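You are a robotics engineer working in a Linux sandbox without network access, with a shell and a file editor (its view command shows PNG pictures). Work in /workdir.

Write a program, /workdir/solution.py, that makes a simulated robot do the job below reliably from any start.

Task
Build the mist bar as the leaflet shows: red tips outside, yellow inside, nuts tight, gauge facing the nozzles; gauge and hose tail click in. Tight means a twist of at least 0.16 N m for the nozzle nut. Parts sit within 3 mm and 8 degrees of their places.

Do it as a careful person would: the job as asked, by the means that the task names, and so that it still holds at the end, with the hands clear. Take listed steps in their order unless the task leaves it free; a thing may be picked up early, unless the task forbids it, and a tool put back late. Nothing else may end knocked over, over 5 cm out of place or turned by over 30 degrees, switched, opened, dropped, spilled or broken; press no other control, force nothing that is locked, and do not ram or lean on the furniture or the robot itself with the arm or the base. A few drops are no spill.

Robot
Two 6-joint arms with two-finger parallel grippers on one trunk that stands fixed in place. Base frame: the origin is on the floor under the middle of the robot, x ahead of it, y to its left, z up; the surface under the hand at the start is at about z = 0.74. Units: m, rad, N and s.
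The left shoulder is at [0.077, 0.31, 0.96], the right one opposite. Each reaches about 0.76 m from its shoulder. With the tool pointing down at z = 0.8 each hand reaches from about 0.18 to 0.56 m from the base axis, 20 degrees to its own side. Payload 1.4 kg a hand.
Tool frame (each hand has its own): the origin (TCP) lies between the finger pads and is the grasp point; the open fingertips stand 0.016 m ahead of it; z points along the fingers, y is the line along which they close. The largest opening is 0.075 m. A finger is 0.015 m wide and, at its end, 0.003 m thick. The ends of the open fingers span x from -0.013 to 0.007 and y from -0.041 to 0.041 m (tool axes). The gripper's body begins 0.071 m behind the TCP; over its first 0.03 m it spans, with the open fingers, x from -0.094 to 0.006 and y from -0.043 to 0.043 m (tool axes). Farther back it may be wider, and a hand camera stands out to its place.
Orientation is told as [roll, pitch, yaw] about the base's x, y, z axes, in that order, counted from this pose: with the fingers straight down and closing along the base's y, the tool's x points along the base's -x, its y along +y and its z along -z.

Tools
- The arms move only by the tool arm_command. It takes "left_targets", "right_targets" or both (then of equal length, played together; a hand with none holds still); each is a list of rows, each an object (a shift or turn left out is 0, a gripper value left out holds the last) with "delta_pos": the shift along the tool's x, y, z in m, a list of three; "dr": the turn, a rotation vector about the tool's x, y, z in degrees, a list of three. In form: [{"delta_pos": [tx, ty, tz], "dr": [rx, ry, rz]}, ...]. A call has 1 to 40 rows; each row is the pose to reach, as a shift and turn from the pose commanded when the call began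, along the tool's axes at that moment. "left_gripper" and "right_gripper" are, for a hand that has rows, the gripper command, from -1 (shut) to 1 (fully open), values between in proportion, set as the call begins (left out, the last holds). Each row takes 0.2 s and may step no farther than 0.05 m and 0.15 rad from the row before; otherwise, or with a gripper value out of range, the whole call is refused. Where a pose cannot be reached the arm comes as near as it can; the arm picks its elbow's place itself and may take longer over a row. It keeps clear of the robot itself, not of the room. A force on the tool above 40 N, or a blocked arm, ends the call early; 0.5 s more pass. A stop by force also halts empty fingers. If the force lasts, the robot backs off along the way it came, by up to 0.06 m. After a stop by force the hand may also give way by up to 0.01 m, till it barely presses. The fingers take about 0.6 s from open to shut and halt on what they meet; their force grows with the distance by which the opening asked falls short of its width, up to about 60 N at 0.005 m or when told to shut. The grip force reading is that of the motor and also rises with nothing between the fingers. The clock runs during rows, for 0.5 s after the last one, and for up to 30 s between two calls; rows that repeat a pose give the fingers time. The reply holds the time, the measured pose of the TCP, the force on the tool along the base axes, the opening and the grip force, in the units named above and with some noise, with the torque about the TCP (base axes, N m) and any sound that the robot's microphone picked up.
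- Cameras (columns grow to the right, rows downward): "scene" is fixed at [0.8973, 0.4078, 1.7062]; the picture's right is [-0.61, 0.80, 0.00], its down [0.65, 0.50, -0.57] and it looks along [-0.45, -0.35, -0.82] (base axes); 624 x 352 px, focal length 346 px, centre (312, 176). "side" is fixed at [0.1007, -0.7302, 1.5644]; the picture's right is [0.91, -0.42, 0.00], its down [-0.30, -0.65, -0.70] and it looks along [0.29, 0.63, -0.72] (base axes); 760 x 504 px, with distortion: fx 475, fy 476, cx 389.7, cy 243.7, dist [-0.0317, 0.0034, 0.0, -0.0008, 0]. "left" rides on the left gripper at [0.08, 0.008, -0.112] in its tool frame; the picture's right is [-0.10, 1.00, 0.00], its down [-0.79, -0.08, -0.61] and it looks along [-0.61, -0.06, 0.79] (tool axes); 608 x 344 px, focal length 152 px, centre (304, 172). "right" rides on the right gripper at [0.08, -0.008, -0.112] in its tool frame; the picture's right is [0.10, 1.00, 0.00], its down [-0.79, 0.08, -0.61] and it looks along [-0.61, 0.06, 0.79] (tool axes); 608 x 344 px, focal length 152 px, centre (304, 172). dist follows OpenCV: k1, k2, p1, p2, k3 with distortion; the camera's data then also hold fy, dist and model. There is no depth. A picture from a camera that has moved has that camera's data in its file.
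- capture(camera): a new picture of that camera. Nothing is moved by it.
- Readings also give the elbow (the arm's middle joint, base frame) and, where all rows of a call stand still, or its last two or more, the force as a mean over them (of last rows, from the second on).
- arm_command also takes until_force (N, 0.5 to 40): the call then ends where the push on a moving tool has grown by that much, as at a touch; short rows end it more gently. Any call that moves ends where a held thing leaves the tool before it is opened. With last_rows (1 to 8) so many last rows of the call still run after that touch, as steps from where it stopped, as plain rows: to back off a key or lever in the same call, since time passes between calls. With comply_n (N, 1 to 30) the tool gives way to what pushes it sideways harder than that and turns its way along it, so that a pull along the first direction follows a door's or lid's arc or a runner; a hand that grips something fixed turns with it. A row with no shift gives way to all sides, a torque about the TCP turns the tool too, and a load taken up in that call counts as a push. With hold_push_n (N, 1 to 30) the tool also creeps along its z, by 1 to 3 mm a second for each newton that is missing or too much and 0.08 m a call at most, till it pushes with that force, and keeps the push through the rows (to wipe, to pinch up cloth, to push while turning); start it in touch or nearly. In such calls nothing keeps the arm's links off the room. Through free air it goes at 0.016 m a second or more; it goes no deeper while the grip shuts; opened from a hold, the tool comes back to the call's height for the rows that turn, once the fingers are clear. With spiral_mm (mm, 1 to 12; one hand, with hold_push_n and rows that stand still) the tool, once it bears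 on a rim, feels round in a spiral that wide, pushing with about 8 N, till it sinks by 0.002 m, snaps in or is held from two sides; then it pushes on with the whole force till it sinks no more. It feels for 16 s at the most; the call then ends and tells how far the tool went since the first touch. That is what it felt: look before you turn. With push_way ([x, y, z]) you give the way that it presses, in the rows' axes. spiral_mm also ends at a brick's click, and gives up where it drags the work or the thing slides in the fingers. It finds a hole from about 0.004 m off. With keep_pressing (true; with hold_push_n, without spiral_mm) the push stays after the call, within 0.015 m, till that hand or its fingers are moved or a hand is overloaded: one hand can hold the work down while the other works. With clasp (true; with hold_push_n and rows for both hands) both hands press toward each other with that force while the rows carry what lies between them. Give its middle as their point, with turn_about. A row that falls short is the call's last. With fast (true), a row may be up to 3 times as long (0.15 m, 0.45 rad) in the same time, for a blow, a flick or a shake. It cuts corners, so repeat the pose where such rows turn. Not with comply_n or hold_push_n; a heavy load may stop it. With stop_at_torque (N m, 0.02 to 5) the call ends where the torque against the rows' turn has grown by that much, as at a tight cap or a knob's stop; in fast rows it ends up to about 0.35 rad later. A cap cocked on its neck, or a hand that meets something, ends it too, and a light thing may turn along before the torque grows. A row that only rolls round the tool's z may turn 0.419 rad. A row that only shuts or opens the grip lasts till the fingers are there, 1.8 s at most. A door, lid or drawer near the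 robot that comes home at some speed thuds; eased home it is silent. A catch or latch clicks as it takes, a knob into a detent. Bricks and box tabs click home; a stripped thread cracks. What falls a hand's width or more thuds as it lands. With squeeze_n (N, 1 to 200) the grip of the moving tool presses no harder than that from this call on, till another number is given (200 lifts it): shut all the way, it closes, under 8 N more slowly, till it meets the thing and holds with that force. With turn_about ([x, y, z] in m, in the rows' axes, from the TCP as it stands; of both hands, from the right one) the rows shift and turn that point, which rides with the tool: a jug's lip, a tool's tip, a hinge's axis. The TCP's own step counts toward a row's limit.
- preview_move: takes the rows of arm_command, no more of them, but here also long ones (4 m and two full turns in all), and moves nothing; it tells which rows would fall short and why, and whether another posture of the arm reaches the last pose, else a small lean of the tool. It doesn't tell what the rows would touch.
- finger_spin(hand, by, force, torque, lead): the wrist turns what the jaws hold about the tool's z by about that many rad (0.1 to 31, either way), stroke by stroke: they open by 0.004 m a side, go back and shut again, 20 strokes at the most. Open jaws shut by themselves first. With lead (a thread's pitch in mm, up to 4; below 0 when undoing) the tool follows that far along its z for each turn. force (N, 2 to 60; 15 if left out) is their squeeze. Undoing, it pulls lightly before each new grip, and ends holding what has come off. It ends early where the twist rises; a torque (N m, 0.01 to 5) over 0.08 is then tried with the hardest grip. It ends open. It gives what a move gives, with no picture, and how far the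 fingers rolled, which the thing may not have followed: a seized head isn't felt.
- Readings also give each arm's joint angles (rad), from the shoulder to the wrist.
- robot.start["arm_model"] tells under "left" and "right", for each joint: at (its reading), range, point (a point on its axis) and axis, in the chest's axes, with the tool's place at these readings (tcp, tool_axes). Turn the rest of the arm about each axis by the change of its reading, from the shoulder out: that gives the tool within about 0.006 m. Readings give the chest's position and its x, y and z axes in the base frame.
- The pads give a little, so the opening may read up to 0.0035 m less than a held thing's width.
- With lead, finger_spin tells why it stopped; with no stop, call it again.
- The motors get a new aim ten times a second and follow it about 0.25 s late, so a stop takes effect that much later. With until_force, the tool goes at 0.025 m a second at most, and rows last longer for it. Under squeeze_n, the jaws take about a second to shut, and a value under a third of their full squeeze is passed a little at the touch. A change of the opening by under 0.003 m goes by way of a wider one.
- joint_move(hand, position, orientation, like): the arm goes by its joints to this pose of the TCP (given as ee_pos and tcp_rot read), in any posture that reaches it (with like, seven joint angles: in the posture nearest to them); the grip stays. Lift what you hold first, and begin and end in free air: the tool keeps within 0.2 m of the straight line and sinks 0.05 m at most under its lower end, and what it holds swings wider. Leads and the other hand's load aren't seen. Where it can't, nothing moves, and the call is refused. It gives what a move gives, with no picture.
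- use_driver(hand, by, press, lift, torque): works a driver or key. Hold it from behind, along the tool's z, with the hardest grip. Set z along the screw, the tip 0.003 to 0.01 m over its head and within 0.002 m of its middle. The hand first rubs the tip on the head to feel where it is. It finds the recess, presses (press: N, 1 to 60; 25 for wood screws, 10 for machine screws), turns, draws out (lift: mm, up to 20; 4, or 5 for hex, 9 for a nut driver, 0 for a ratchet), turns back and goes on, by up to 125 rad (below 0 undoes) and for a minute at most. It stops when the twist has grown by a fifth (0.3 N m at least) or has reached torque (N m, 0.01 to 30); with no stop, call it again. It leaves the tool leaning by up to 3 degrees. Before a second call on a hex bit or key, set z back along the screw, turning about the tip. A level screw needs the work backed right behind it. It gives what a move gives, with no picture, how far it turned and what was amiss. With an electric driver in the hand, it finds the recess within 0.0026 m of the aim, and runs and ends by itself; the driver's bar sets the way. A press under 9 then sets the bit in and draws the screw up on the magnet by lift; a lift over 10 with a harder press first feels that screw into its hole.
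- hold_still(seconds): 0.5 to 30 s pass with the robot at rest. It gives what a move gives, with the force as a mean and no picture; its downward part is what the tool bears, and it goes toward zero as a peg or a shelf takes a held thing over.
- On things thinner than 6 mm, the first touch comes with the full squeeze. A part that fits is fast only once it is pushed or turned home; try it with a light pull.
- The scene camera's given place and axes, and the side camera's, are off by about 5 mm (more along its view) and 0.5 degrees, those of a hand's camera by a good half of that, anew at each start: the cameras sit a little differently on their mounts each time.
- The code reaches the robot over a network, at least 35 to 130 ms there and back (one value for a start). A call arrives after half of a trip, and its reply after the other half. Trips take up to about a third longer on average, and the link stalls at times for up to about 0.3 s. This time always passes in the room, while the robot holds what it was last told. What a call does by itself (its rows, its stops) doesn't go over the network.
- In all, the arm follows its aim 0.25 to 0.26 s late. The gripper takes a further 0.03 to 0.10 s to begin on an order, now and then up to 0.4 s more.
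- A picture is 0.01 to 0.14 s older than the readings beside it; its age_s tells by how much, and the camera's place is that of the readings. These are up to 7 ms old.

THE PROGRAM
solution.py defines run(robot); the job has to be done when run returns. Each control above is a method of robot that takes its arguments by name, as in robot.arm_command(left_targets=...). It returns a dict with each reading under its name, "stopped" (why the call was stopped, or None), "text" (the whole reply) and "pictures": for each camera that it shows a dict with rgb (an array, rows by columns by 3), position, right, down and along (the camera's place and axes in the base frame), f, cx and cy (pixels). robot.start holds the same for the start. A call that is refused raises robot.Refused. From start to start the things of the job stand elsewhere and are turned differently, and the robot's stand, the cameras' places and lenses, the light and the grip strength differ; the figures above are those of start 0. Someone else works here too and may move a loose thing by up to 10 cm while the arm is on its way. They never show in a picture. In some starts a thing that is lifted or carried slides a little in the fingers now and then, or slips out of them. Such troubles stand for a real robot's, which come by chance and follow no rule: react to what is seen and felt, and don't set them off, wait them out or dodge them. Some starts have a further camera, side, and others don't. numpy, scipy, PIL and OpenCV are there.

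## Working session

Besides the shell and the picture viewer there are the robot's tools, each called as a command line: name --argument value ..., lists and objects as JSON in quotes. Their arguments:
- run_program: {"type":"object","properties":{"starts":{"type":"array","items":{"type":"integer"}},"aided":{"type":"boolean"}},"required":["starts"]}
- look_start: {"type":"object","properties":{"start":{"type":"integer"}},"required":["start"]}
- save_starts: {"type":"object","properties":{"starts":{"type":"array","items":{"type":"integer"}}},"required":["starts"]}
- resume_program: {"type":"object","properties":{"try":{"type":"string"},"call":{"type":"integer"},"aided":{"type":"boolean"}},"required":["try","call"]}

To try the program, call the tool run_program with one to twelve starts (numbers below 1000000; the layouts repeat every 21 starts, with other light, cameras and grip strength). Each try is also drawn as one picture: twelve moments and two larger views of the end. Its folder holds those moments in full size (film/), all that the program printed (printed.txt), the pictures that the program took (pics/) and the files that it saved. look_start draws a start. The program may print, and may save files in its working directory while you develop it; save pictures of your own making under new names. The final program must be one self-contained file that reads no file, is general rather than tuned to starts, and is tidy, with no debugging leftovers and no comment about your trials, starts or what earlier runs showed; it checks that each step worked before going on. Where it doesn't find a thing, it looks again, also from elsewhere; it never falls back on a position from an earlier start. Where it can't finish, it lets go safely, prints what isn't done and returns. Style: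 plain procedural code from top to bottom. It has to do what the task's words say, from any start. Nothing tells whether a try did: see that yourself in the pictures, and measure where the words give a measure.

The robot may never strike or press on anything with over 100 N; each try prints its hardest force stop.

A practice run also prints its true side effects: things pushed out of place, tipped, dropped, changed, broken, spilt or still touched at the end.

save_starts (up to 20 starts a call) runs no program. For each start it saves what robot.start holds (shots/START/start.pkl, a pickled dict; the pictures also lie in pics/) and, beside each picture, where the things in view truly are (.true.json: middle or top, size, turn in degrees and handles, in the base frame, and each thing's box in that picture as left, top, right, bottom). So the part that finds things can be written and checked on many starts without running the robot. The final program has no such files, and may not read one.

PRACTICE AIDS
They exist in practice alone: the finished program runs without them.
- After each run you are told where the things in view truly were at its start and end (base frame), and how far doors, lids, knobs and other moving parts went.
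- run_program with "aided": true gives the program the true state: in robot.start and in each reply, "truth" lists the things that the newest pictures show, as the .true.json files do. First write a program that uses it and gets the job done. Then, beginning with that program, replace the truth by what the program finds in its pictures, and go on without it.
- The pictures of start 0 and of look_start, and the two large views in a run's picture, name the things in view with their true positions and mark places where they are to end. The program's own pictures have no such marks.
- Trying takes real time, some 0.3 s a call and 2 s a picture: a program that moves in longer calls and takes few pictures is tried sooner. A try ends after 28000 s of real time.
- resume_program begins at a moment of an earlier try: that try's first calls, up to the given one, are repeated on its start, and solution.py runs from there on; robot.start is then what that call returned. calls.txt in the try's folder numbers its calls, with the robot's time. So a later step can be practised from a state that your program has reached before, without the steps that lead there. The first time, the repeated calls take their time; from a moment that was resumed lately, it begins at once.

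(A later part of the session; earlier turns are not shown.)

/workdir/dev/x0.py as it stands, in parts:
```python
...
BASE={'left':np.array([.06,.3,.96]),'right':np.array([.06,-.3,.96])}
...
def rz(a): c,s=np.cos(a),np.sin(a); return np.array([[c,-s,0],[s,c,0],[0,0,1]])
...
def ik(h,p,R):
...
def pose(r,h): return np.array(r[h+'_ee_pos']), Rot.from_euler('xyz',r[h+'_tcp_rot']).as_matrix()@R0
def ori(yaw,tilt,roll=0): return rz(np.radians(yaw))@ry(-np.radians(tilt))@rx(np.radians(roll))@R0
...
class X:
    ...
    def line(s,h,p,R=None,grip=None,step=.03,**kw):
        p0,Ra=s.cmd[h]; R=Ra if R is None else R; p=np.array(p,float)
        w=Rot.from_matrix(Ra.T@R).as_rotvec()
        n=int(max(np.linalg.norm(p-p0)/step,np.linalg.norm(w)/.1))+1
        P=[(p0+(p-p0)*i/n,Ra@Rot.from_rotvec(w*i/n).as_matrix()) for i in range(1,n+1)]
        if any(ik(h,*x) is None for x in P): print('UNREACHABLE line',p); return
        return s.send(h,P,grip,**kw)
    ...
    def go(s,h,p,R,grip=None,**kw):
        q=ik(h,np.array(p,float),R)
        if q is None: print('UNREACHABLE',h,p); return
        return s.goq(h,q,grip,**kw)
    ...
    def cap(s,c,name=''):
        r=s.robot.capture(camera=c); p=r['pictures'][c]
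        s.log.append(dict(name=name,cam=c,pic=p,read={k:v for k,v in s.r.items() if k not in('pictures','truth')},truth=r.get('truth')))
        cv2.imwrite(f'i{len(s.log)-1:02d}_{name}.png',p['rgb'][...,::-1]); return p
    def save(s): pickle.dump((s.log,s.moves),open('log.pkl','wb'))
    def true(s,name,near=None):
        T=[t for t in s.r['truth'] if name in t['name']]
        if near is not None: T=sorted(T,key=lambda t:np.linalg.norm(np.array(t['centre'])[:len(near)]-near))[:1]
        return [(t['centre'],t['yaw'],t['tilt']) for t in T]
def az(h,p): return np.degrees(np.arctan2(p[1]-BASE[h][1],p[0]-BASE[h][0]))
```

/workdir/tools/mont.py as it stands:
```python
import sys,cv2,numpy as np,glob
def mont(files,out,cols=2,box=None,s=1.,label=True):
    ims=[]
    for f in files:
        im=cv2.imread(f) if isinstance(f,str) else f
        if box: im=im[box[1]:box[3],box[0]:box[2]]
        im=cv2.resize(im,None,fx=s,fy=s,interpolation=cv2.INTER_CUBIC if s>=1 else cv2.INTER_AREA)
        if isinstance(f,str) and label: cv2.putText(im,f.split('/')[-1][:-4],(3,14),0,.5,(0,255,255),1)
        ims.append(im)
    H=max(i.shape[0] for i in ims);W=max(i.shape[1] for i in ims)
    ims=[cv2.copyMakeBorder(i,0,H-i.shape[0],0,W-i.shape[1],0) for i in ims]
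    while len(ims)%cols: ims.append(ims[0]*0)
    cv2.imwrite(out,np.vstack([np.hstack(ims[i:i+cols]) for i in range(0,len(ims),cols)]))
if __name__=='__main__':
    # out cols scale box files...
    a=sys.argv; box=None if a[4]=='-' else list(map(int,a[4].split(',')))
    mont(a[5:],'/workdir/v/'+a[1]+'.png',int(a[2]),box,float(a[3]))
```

View /workdir/v/a.png

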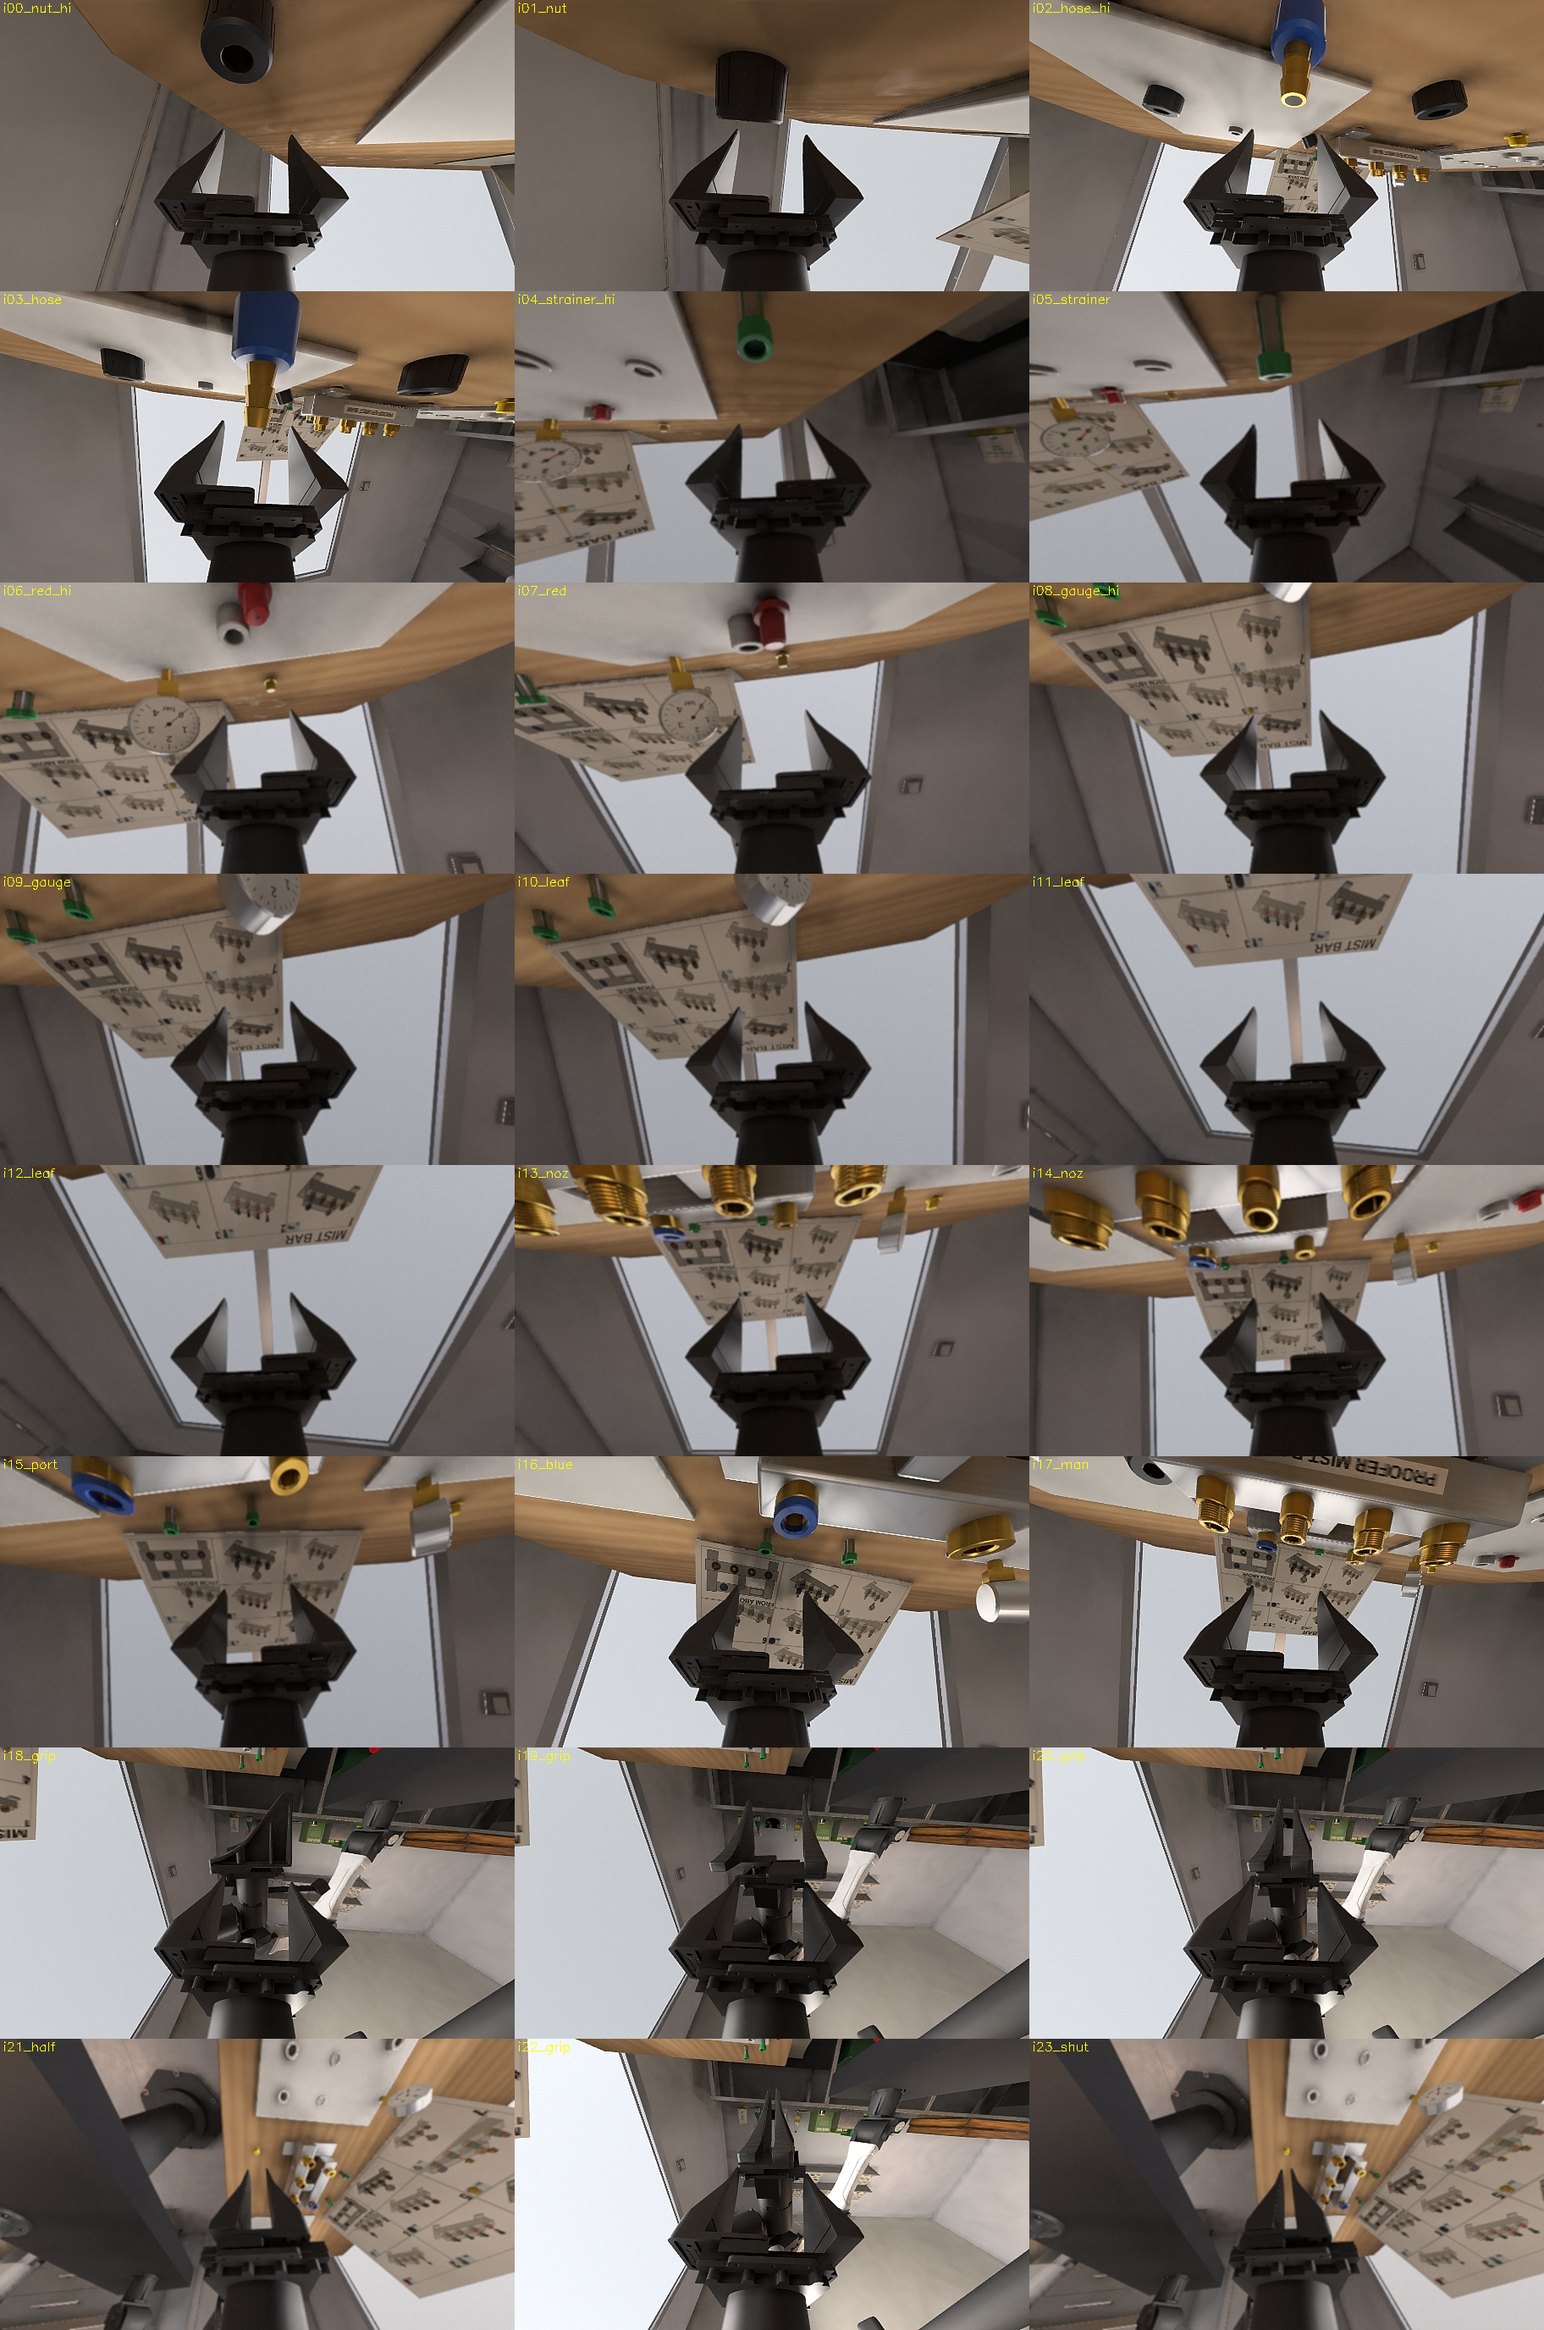

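```bash
cd /workdir; python3 - <<'E'
import sys;sys.path.insert(0,'tools')
from mont import *
d='runs/004_start0/'
def c(n,b,s):
    im=cv2.imread(glob.glob(d+n+'*')[0])[b[1]:b[3],b[0]:b[2]][::-1,::-1]
    return cv2.resize(im,None,fx=s,fy=s,interpolation=cv2.INTER_CUBIC)
a=[c('i01',(220,20,340,170),2.6),c('i03',(225,20,345,170),2.6),c('i05',(230,0,350,150),2.6),c('i07',(240,0,340,125),3.12)]
b=[c('i17',(180,0,420,150),2.6),c('i16',(270,0,390,150),2.6),c('i18',(240,40,400,240),1.95)]
cv2.imwrite('v/a.png',np.vstack([np.hstack(a),np.hstack(b)]))
E
```

```text
(no output)
```

View /workdir/v/a.png

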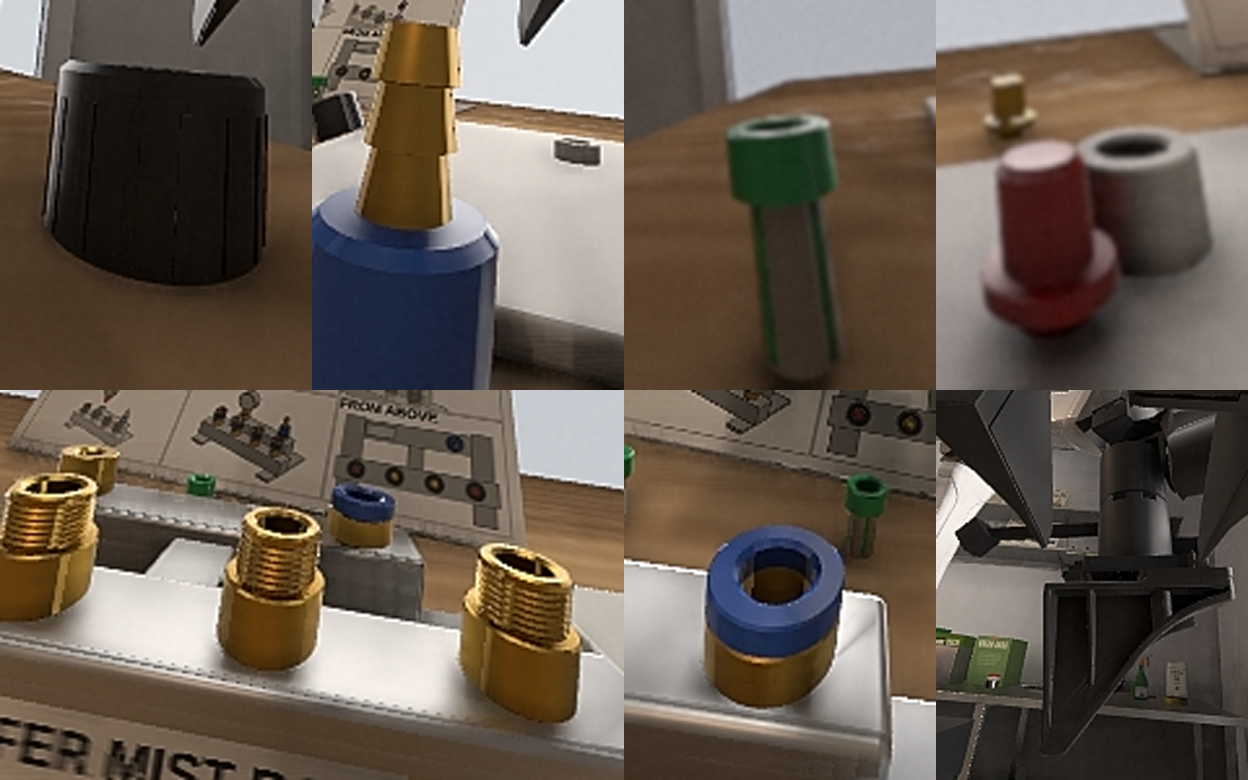

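```bash
cd /workdir; cat > solution.py <<'E'
import sys; sys.path.insert(0,'/workdir/dev')
from x0 import *
def run(robot):
    x=X(robot)
    rng=np.random.default_rng(0)
    m=np.array(x.true('manifold')[0][0])
    x.go('left',[.2,.55,.95],ori(60,0),quiet=True)
    for h in ('right','left'):
        x.cap(h,'open')
        n=0
        while n<22:
            p=m+[rng.uniform(-.16,.02),rng.uniform(-.12,.12),0]; p[2]=rng.uniform(.85,.9)
            tilt=rng.uniform(-10,40)
            R=ori(az(h,p)+rng.uniform(-1,1)*(100 if n%2 else 30),tilt,rng.uniform(-10,10))
            if ik(h,p,R) is None: continue
            x.go(h,p,R,quiet=True,grip=[1,-.4,0,-1][n%4]); x.line(h,p,quiet=True); x.cap(h,h); n+=1
        s=1 if h=='left' else -1
        x.go(h,[.2,.55*s,.95],ori(60*s,0),quiet=True)
    # friction behaviour
    h='right';p=np.array([.42,-.15,.86]);R=ori(20,15)
    x.go(h,p,R)
    for ax in range(3):
        for d in [1,2,3,4,6,8,10,14,13,12,10,8,6,4,2,0,-2,-4,-6,0]:
            x.line(h,p+np.eye(3)[ax]*d*1e-3,quiet=True)
    x.save()
E
```

```text
(no output)
```

run_program --starts '[0,1,3]' --aided true

```text
start 0: the program ran to its end; ended at 211 s after 198 calls; force stops 0; side effects: none; picture: runs/005_start0/film.png
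truly, at the start (base frame, m): mist bar manifold middle [0.515, -0.003, 0.775], turned -89.0 degrees; nozzle strainer middle [0.389, 0.36, 0.763], turned 25.0 degrees; red spray tip middle [0.577, 0.3, 0.757], turned 30.0 degrees; nozzle strainer middle [0.445, 0.447, 0.755], turned -31.0 degrees; yellow spray tip middle [0.685, 0.311, 0.749], turned 150.0 degrees; nozzle strainer middle [0.644, 0.028, 0.755], turned 170.0 degrees; yellow spray tip middle [0.383, 0.085, 0.749], turned -127.0 degrees; nozzle strainer middle [0.647, -0.08, 0.755], turned 105.0 degrees; red spray tip middle [0.351, 0.352, 0.749], turned -7.0 degrees; nozzle nut middle [0.443, -0.507, 0.751], turned -22.0 degrees; nozzle nut middle [0.364, -0.11, 0.751], turned -134.0 degrees; nozzle nut middle [0.454, -0.357, 0.759], turned -179.0 degrees; nozzle nut middle [0.517, -0.158, 0.756], turned -148.0 degrees; pressure gauge middle [0.631, 0.211, 0.787], turned -133.0 degrees; hose tail middle [0.344, -0.245, 0.768], turned 63.0 degrees; white fittings board middle [0.507, -0.295, 0.749], turned -90.0 degrees
truly, at the end (base frame, m): mist bar manifold middle [0.515, -0.003, 0.775], turned -89.0 degrees; nozzle strainer middle [0.389, 0.36, 0.763], turned 25.0 degrees; red spray tip middle [0.577, 0.3, 0.757], turned 30.0 degrees; nozzle strainer middle [0.445, 0.447, 0.755], turned -31.0 degrees; yellow spray tip middle [0.685, 0.311, 0.749], turned 150.0 degrees; nozzle strainer middle [0.644, 0.028, 0.755], turned 170.0 degrees; yellow spray tip middle [0.383, 0.085, 0.749], turned -127.0 degrees; nozzle strainer middle [0.647, -0.08, 0.755], turned 105.0 degrees; red spray tip middle [0.351, 0.352, 0.749], turned -7.0 degrees; nozzle nut middle [0.443, -0.507, 0.751], turned -22.0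 degrees; nozzle nut middle [0.364, -0.11, 0.751], turned -134.0 degrees; nozzle nut middle [0.454, -0.357, 0.759], turned -179.0 degrees; nozzle nut middle [0.517, -0.158, 0.756], turned -148.0 degrees; pressure gauge middle [0.631, 0.211, 0.787], turned -133.0 degrees; hose tail middle [0.344, -0.245, 0.768], turned 63.0 degrees; white fittings board middle [0.507, -0.295, 0.749], turned -90.0 degrees
r 163.9 [ 0.42 -0.15  0.86] err [-2.1  0.5  1.8] F [-4.7, -1.3, -0.6] T [-0.02, 0.06, 0.04] gap 0.0227 0.1

start 1: the program ran to its end; ended at 198 s after 198 calls; force stops 0; side effects: none; picture: runs/005_start1/film.png
truly, at the start (base frame, m): mist bar manifold middle [0.534, 0.052, 0.775], turned -93.0 degrees; nozzle strainer middle [0.395, 0.543, 0.755], turned -61.0 degrees; red spray tip middle [0.445, 0.417, 0.757], turned -7.0 degrees; nozzle strainer middle [0.578, 0.26, 0.763], turned 131.0 degrees; yellow spray tip middle [0.402, 0.451, 0.757], turned 14.0 degrees; nozzle strainer middle [0.523, 0.243, 0.763], turned -77.0 degrees; yellow spray tip middle [0.389, 0.34, 0.757], turned -7.0 degrees; nozzle strainer middle [0.492, 0.433, 0.763], turned -41.0 degrees; red spray tip middle [0.727, 0.132, 0.749], turned 2.0 degrees; nozzle nut middle [0.454, -0.225, 0.759], turned -9.0 degrees; nozzle nut middle [0.383, -0.211, 0.751], turned 9.0 degrees; nozzle nut middle [0.703, -0.246, 0.759], turned 134.0 degrees; nozzle nut middle [0.441, -0.428, 0.751], turned 46.0 degrees; pressure gauge middle [0.654, 0.421, 0.787], turned -16.0 degrees; hose tail middle [0.404, -0.112, 0.768], turned -42.0 degrees; white parts board middle [0.522, 0.358, 0.75], turned -93.0 degrees
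truly, at the end (base frame, m): mist bar manifold middle [0.534, 0.052, 0.775], turned -93.0 degrees; nozzle strainer middle [0.395, 0.543, 0.755], turned -61.0 degrees; red spray tip middle [0.445, 0.417, 0.757], turned -7.0 degrees; nozzle strainer middle [0.578, 0.26, 0.763], turned 131.0 degrees; yellow spray tip middle [0.402, 0.451, 0.757], turned 14.0 degrees; nozzle strainer middle [0.523, 0.243, 0.763], turned -77.0 degrees; yellow spray tip middle [0.389, 0.34, 0.757], turned -7.0 degrees; nozzle strainer middle [0.492, 0.433, 0.763], turned -41.0 degrees; red spray tip middle [0.727, 0.132, 0.749], turned 2.0 degrees; nozzle nut middle [0.454, -0.225, 0.759], turned -9.0 degrees; nozzle nut middle [0.383, -0.211, 0.751], turned 9.0 degrees; nozzle nut middle [0.703, -0.246, 0.759], turned 134.0 degrees; nozzle nut middle [0.441, -0.428, 0.751], turned 46.0 degrees; pressure gauge middle [0.654, 0.421, 0.787], turned -16.0 degrees; hose tail middle [0.404, -0.112, 0.768], turned -42.0 degrees; white fittings board middle [0.586, -0.239, 0.749], turned -91.0 degrees
r 152.5 [ 0.42 -0.15  0.86] err [ 2.5 -1.9  6.5] F [1.6, 0.6, 0.8] T [-0.03, 0.03, 0.02] gap 0.0228 0.1

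start 3: the program ran to its end; ended at 201 s after 197 calls; force stops 1, the hardest at 40 N; side effects: none; picture: runs/005_start3/film.png
truly, at the start (base frame, m): mist bar manifold middle [0.518, 0.088, 0.775], turned -90.0 degrees; nozzle strainer middle [0.621, 0.11, 0.755], turned -16.0 degrees; red spray tip middle [0.38, 0.053, 0.749], turned 19.0 degrees; nozzle strainer middle [0.437, 0.27, 0.763], turned 160.0 degrees; yellow spray tip middle [0.356, 0.287, 0.747], turned -88.0 degrees; nozzle strainer middle [0.622, 0.053, 0.755], turned 54.0 degrees; yellow spray tip middle [0.504, 0.309, 0.757], turned 169.0 degrees; nozzle strainer middle [0.338, 0.267, 0.755], turned -109.0 degrees; red spray tip middle [0.604, 0.399, 0.757], turned -27.0 degrees; nozzle nut middle [0.513, -0.143, 0.759], turned 18.0 degrees; nozzle nut middle [0.555, -0.276, 0.759], turned -103.0 degrees; nozzle nut middle [0.404, -0.343, 0.751], turned -174.0 degrees; nozzle nut middle [0.362, -0.257, 0.751], turned -92.0 degrees; pressure gauge middle [0.632, 0.293, 0.787], turned -38.0 degrees; hose tail middle [0.477, -0.405, 0.768], turned -151.0 degrees; white fittings board middle [0.532, -0.187, 0.749], turned -92.0 degrees
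truly, at the end (base frame, m): mist bar manifold middle [0.518, 0.088, 0.775], turned -90.0 degrees; nozzle strainer middle [0.621, 0.11, 0.755], turned -16.0 degrees; red spray tip middle [0.38, 0.053, 0.749], turned 19.0 degrees; nozzle strainer middle [0.437, 0.27, 0.763], turned 160.0 degrees; yellow spray tip middle [0.356, 0.287, 0.747], turned -88.0 degrees; nozzle strainer middle [0.622, 0.053, 0.755], turned 54.0 degrees; yellow spray tip middle [0.504, 0.309, 0.757], turned 169.0 degrees; nozzle strainer middle [0.338, 0.267, 0.755], turned -109.0 degrees; red spray tip middle [0.604, 0.399, 0.757], turned -27.0 degrees; nozzle nut middle [0.513, -0.143, 0.759], turned 18.0 degrees; nozzle nut middle [0.555, -0.276, 0.759], turned -103.0 degrees; nozzle nut middle [0.404, -0.343, 0.751], turned -174.0 degrees; nozzle nut middle [0.362, -0.257, 0.751], turned -92.0 degrees; pressure gauge middle [0.632, 0.293, 0.787], turned -38.0 degrees; hose tail middle [0.477, -0.405, 0.768], turned -151.0 degrees; white fittings board middle [0.532, -0.187, 0.749], turned -92.0 degrees
2] gap 0.0225 0.1  {'stops so far': '2, the hardest at 40 N'}
r 188.4 [ 0.42  -0.15   0.866] err [ -7.5  -7.  -13.7] F [0.4, 0.6, -1.7] T [0.02, -0.01, 0.03] gap 0.0225 0.0  {'stops so far': '2, the hardest at 40 N'}
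r 189.2 [ 0.42  -0.15   0.868] err [ -6.7  -6.9 -13.7] F [-1.0, -0.6, -1.5] T [-0.01, -0.06, 0.02] gap 0.0225 0.0  {'stops so far': '2, the hardest at 40 N'}
r 190.0 [ 0.42 -0.15  0.87] err [ -6.6  -6.7 -14.2] F [-0.4, -0.7, -1.5] T [-0.01, 0.0, -0.01] gap 0.0225 0.0  {'stops so far': '2, the hardest at 40 N'}
r 190.9 [ 0.42  -0.15   0.874] err [ -5.7  -6.4 -14.2] F [0.0, -0.3, -1.9] T [0.06, -0.05, 0.01] gap 0.0225 0.0  {'stops so far': '2, the hardest at 40 N'}
r 191.7 [ 0.42  -0.15   0.873] err [ -5.6  -6.3 -12.9] F [0.3, 0.3, -1.0] T [-0.08, -0.03, 0.01] gap 0.0225 0.1  {'stops so far': '2, the hardest at 40 N'}
r 192.5 [ 0.42  -0.15   0.872] err [ -5.6  -6.3 -11.9] F [0.0, 0.0, -0.7] T [0.0, -0.04, -0.01] gap 0.0225 0.1  {'stops so far': '2, the hardest at 40 N'}
r 193.3 [ 0.42 -0.15  0.87] err [ -5.6  -6.2 -10. ] F [1.4, -0.8, -0.4] T [-0.01, 0.01, 0.04] gap 0.0225 0.1  {'stops so far': '2, the hardest at 40 N'}
r 194.1 [ 0.42  -0.15   0.868] err [-5.3 -5.9 -8.3] F [1.7, 0.3, -0.1] T [-0.02, 0.03, 0.0] gap 0.0225 0.1  {'stops so far': '2, the hardest at 40 N'}
r 194.9 [ 0.42  -0.15   0.866] err [-3.9 -5.2 -6.5] F [1.4, 0.3, 0.1] T [0.0, 0.01, 0.01] gap 0.0225 0.1  {'stops so far': '2, the hardest at 40 N'}
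r 195.8 [ 0.42  -0.15   0.864] err [-4.2 -5.3 -5.4] F [2.0, -0.4, 0.1] T [0.0, 0.03, 0.02] gap 0.0225 0.1  {'stops so far': '2, the hardest at 40 N'}
r 196.6 [ 0.42  -0.15   0.862] err [-3.2 -5.3 -4.4] F [0.7, 0.6, 0.7] T [-0.03, 0.04, 0.04] gap 0.0225 0.1  {'stops so far': '2, the hardest at 40 N'}
r 197.4 [ 0.42 -0.15  0.86] err [-3.  -5.1 -3.5] F [2.1, 0.6, 1.0] T [0.0, 0.03, 0.02] gap 0.0225 0.2  {'stops so far': '2, the hardest at 40 N'}
r 198.3 [ 0.42  -0.15   0.858] err [-2.4 -4.5 -1.5] F [2.5, 1.0, 0.5] T [-0.03, 0.07, 0.01] gap 0.0225 0.1  {'stops so far': '2, the hardest at 40 N'}
r 199.1 [ 0.42  -0.15   0.856] err [-2.3 -4.3 -1.3] F [0.6, -1.0, 0.3] T [0.0, 0.04, 0.04] gap 0.0225 0.0  {'stops so far': '2, the hardest at 40 N'}
r 199.9 [ 0.42  -0.15   0.854] err [-2.2 -4.1 -0.2] F [0.6, -0.4, 1.1] T [-0.04, 0.06, 0.02] gap 0.0225 0.1  {'stops so far': '2, the hardest at 40 N'}
r 200.7 [ 0.42 -0.15  0.86] err [-4.1 -5.3 -5.5] F [-1.9, -0.1, -0.2] T [0.04, -0.05, 0.01] gap 0.0225 0.1  {'stops so far': '2, the hardest at 40 N'}
```

```bash
cd /workdir; ls -d --full-time runs/*; ls --full-time runs/*/log.pkl runs/*/solution.py | cut -c30-
```

```text
drwxr-xr-x 4 agent agent 4096 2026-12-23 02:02:01.240907765 +0000 runs/003_start0
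drwxr-xr-x 4 agent agent 4096 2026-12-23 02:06:06.128896768 +0000 runs/004_start0
drwxr-xr-x 4 agent agent 4096 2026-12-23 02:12:15.652880173 +0000 runs/005_start0
drwxr-xr-x 4 agent agent 4096 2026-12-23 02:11:57.780880976 +0000 runs/005_start1
drwxr-xr-x 4 agent agent 4096 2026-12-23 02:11:59.544880896 +0000 runs/005_start3
2015 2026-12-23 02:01:52.388908163 +0000 runs/003_start0/log.pkl
1929 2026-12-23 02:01:26.423852527 +0000 runs/003_start0/solution.py
7351 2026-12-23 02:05:55.128897262 +0000 runs/004_start0/log.pkl
1929 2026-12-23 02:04:10.940199813 +0000 runs/004_start0/solution.py
0787 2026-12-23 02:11:58.896880925 +0000 runs/005_start0/log.pkl
1010 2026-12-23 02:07:48.505720291 +0000 runs/005_start0/solution.py
0662 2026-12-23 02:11:39.656881789 +0000 runs/005_start1/log.pkl
1010 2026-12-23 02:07:46.290485544 +0000 runs/005_start1/solution.py
3309 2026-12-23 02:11:42.248881673 +0000 runs/005_start3/log.pkl
1010 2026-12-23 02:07:42.609452369 +0000 runs/005_start3/solution.py
```

```bash
cd /workdir; head -3 runs/005_start3/printed.txt | cut -c1-420; cat > tools/fr.py <<'E'
import sys; sys.path.insert(0,'/workdir/dev')
from x0 import *
for s in (0,1):
    log,mv=pickle.load(open(f'runs/005_start{s}/log.pkl','rb'))
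    for h in BASE:
        E=np.array([ik(h,*pose(r,h))-ik(h,*c) for hh,c,r in mv[:-60] if hh==h and ik(h,*pose(r,h)) is not None])*1e3
        print(s,h,'mean',E.mean(0).round(1),'p10',np.percentile(E,10,axis=0).round(1),'p90',np.percentile(E,90,axis=0).round(1))
log,mv=pickle.load(open(f'runs/005_start0/log.pkl','rb'))
q0=ik('right',*mv[-61][1])
for h,c,r in mv[-61:-40]:
    print(((ik(h,*c)-q0)*1e3).round(0),((ik(h,*pose(r,h))-q0)*1e3).round(0),r[h+'_ft_force'])
pc=None
for h,c,r in mv[2:16]:
    q=ik(h,*c)
    if pc is not None: print(np.sign((q-pc).round(4)),((ik(h,*pose(r,h))-q)*1e3).round(0),r[h+'_finger_gap'])
    pc=q
E
python3 tools/fr.py
```

```text
r 64.0 [ 0.4927 -0.0112  0.8713] err [ -9.3  -1.  -39.7] F [0.6, 0.7, -0.9] T [0.0, 0.02, -0.03] gap 0.0747 0.2 stopped in row 16 (right hand): the force on the tool passed its limit at 40 N (the readings are from after the stop); the commanded pose is now the measured one {'stops so far': '1, the hardest at 40 N'}
UNREACHABLE line [ 0.4927 -0.0112  0.8713]
r 66.7 [ 0.3751 -0.0308  0.8661] err [5.3 6.2 9.1] F [2.9, 1.3, 1.0] T [-0.04, 0.05, 0.02] gap 0.0225 0.0 stopped in row 7 (right hand): the arm was blocked; the commanded pose is now the measured one {'stops so far': '2, the hardest at 40 N'}
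0 left mean [-0.3 -1.4  3.2 -1.7  0.   0.2] p10 [ -6.3 -22.8 -15.4 -18.4  -7.3  -8.6] p90 [ 5.4 17.9 24.9 13.4 10.   8.8]
0 right mean [ 1.6  0.5 -0.4  2.5 -1.9  1. ] p10 [ -4.2 -17.4 -18.8 -12.  -10.3  -6.2] p90 [ 7.7 17.5 19.3 14.2  7.8  8.4]
1 left mean [-0.5 -0.5  3.  -2.5  0.9  0.9] p10 [ -6.4 -17.6 -13.8 -18.   -8.7  -8.6] p90 [ 6.3 18.3 18.5 11.8  9.6  9. ]
1 right mean [ 0.  -0.8  7.7 -2.7  1.4  1.3] p10 [ -7.6 -26.2 -11.6 -20.6  -9.1  -8.4] p90 [ 6.4 20.9 37.1 10.7 10.3  9.9]
[0. 0. 0. 0. 0. 0.] [ 1. -3. -3. 13. -4.  4.] [-4.7, -1.3, -0.6]
[-1.  3. -5.  2. -0. -1.] [ 6.  1. -8. 13. -4.  6.] [-2.6, -1.5, 1.3]
[ -2.   7. -10.   3.  -1.  -2.] [  4.   4. -11.  12.  -4.   6.] [-3.8, -2.1, 0.2]
[ -3.  10. -15.   5.  -1.  -3.] [  2.   4. -12.  13.  -4.   5.] [-2.1, -0.8, 0.4]
[ -4.  13. -20.   6.  -1.  -4.] [  0.   9. -20.  15.  -4.   3.] [-3.8, -1.3, 0.0]
[ -6.  20. -29.  10.  -2.  -6.] [ -0.  12. -27.  12.  -4.   4.] [-2.7, -2.1, -0.1]
[ -8.  26. -39.  13.  -2.  -7.] [ -2.  16. -31.  13.  -4.   2.] [-4.1, -1.3, -1.6]
[-10.  33. -50.  17.  -2.  -9.] [ -2.  22. -42.  17.  -4.   2.] [-2.5, -0.7, -0.5]
[-13.  46. -70.  24.  -3. -13.] [ -6.  34. -64.  27.  -5.  -2.] [-3.0, -1.2, 0.0]
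[-12.  43. -65.  22.  -3. -12.] [ -5.  35. -63.  25.  -5.  -1.] [-1.6, -1.3, -0.1]
[-12.  39. -60.  20.  -3. -11.] [ -6.  34. -64.  26.  -5.  -2.] [0.2, 0.8, 0.3]
[-10.  33. -50.  17.  -2.  -9.] [ -5.  34. -64.  26.  -5.  -1.] [0.3, 0.9, -0.1]
[ -8.  26. -39.  13.  -2.  -7.] [ -5.  32. -53.  23.  -4.  -1.] [2.7, 1.4, -0.1]
[ -6.  20. -29.  10.  -2.  -6.] [ -5.  32. -41.  23.  -4.  -1.] [4.5, 1.9, -0.6]
[ -4.  13. -20.   6.  -1.  -4.] [ -2.  28. -33.  21.  -4.  -2.] [3.6, 1.9, 0.8]
[ -2.   7. -10.   3.  -1.  -2.] [ -3.  21. -25.  19.  -5.  -0.] [2.9, 1.7, -0.1]
[-0.  0. -0. -0. -0. -0.] [ -1.  17. -19.  19.  -4.  -1.] [2.8, 0.8, -0.6]
[ 2. -6. 10. -3.  1.  2.] [ -0.  10. -11.  18.  -4.   0.] [0.7, 0.5, 0.1]
[  4. -13.  19.  -6.   1.   4.] [ 1.  3.  1. 13. -3.  1.] [2.6, 0.9, -0.1]
[  6. -19.  29.  -9.   2.   6.] [ 3. -2. 13.  7. -5.  5.] [3.5, 1.2, 0.2]
[-0.  0. -0. -0. -0. -0.] [ 1. -2.  3.  8. -5.  3.] [-3.2, -1.2, -0.6]
[-1.  1. -1.  1.  1. -1.] [  2.  -6. -10.   6.  -7.   8.] 0.0221
[0. 0. 0. 0. 0. 0.] [  2.   4. -28.  14.  -7.   9.] 0.0221
[-1. -1.  1. -1. -1.  1.] [  4.  14. -11.  10.   7.  -3.] 0.0372
[0. 0. 0. 0. 0. 0.] [  3.  14. -11.  10.   7.  -3.] 0.0372
[ 1.  1. -1.  1.  1.  1.] [ -6. -18.  21. -11. -10.  -5.] 0.0
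[0. 0. 0. 0. 0. 0.] [ -5. -19.  21. -13. -11.  -6.] 0.0
[ 1. -1.  1. -1.  1.  1.] [ -4.  13. -10.   8. -15.  -7.] 0.075
[0. 0. 0. 0. 0. 0.] [ -4.  15. -12.  11. -13.  -5.] 0.075
[ 1.  1. -1.  1. -1. -1.] [ -6. -10.   6.  -4.   2.   6.] 0.0227
[0. 0. 0. 0. 0. 0.] [ -5. -10.   5.  -5.   3.   7.] 0.0227
[-1. -1.  1. -1.  1.  1.] [ 10.  17. -16.  14.  -5.  -1.] 0.0378
[0. 0. 0. 0. 0. 0.] [  8.  16. -11.  10.  -5.  -2.] 0.0378
[-1.  1. -1.  1. -1.  1.] [  6.  -9.  12. -11.   8.  -5.] 0.0
```

```bash
cd /workdir; cat > tools/common.py <<'E'
import sys,json,glob; sys.path.insert(0,'/workdir/dev'); sys.path.insert(0,'/workdir/tools')
from x0 import *
from mont import mont
def truth(s):
    T={}
    for f in glob.glob(f'/workdir/shots/{s}/pics/*.true.json'):
        for t in json.load(open(f))['things']: T[(t['name'],tuple(t['centre']))]=t
    return list(T.values())
def start(s): return pickle.load(open(f'/workdir/shots/{s}/start.pkl','rb'))
def proj(p,X):
    c=(np.asarray(X)-p['position'])@np.array([p['right'],p['down'],p['along']]).T
    x,y=c[...,0]/c[...,2],c[...,1]/c[...,2]
    if 'dist' in p:
        k1,k2,p1,p2,k3=p['dist'];r=x*x+y*y;g=1+k1*r+k2*r*r+k3*r**3
        x,y=x*g+2*p1*x*y+p2*(r+2*x*x),y*g+p1*(r+2*y*y)+2*p2*x*y
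    return np.stack([p['f']*x+p['cx'],p.get('fy',p['f'])*y+p['cy']],-1)
E
python3 - <<'E'
import sys;sys.path.insert(0,'tools')
from common import *
for s in range(24):
    for c,p in start(s)['pictures'].items():
        if 'dist' in p and (p['model']!='radial' or abs(p['dist'][0])>.1): print(s,c,p['model'],p['dist'])
out=[]
for z in (.81,.782,.744):
    u,v=np.meshgrid(np.arange(-.15,.15,.0005),np.arange(.1,-.1,-.0005))
    ims=[]
    for s in range(24):
        m=[t for t in truth(s) if 'manif' in t['name']][0]
        X=np.stack([u,v,0*u],-1)@rz(np.radians(m['yaw'])).T+[*m['centre'][:2],z]
        for c in('scene','side'):
            p=start(s)['pictures'][c]
            uv=proj(p,X).astype(np.float32)-.5
            ims.append(cv2.remap(p['rgb'],uv[...,0],uv[...,1],cv2.INTER_CUBIC)[...,::-1])
    out.append(np.median(ims,0).astype(np.uint8))
mont(out[:2]+['runs/005_start1/i05_right.png','runs/005_start3/i30_left.png'],'v/a.png',2)
E
```

```text
(no output)
```

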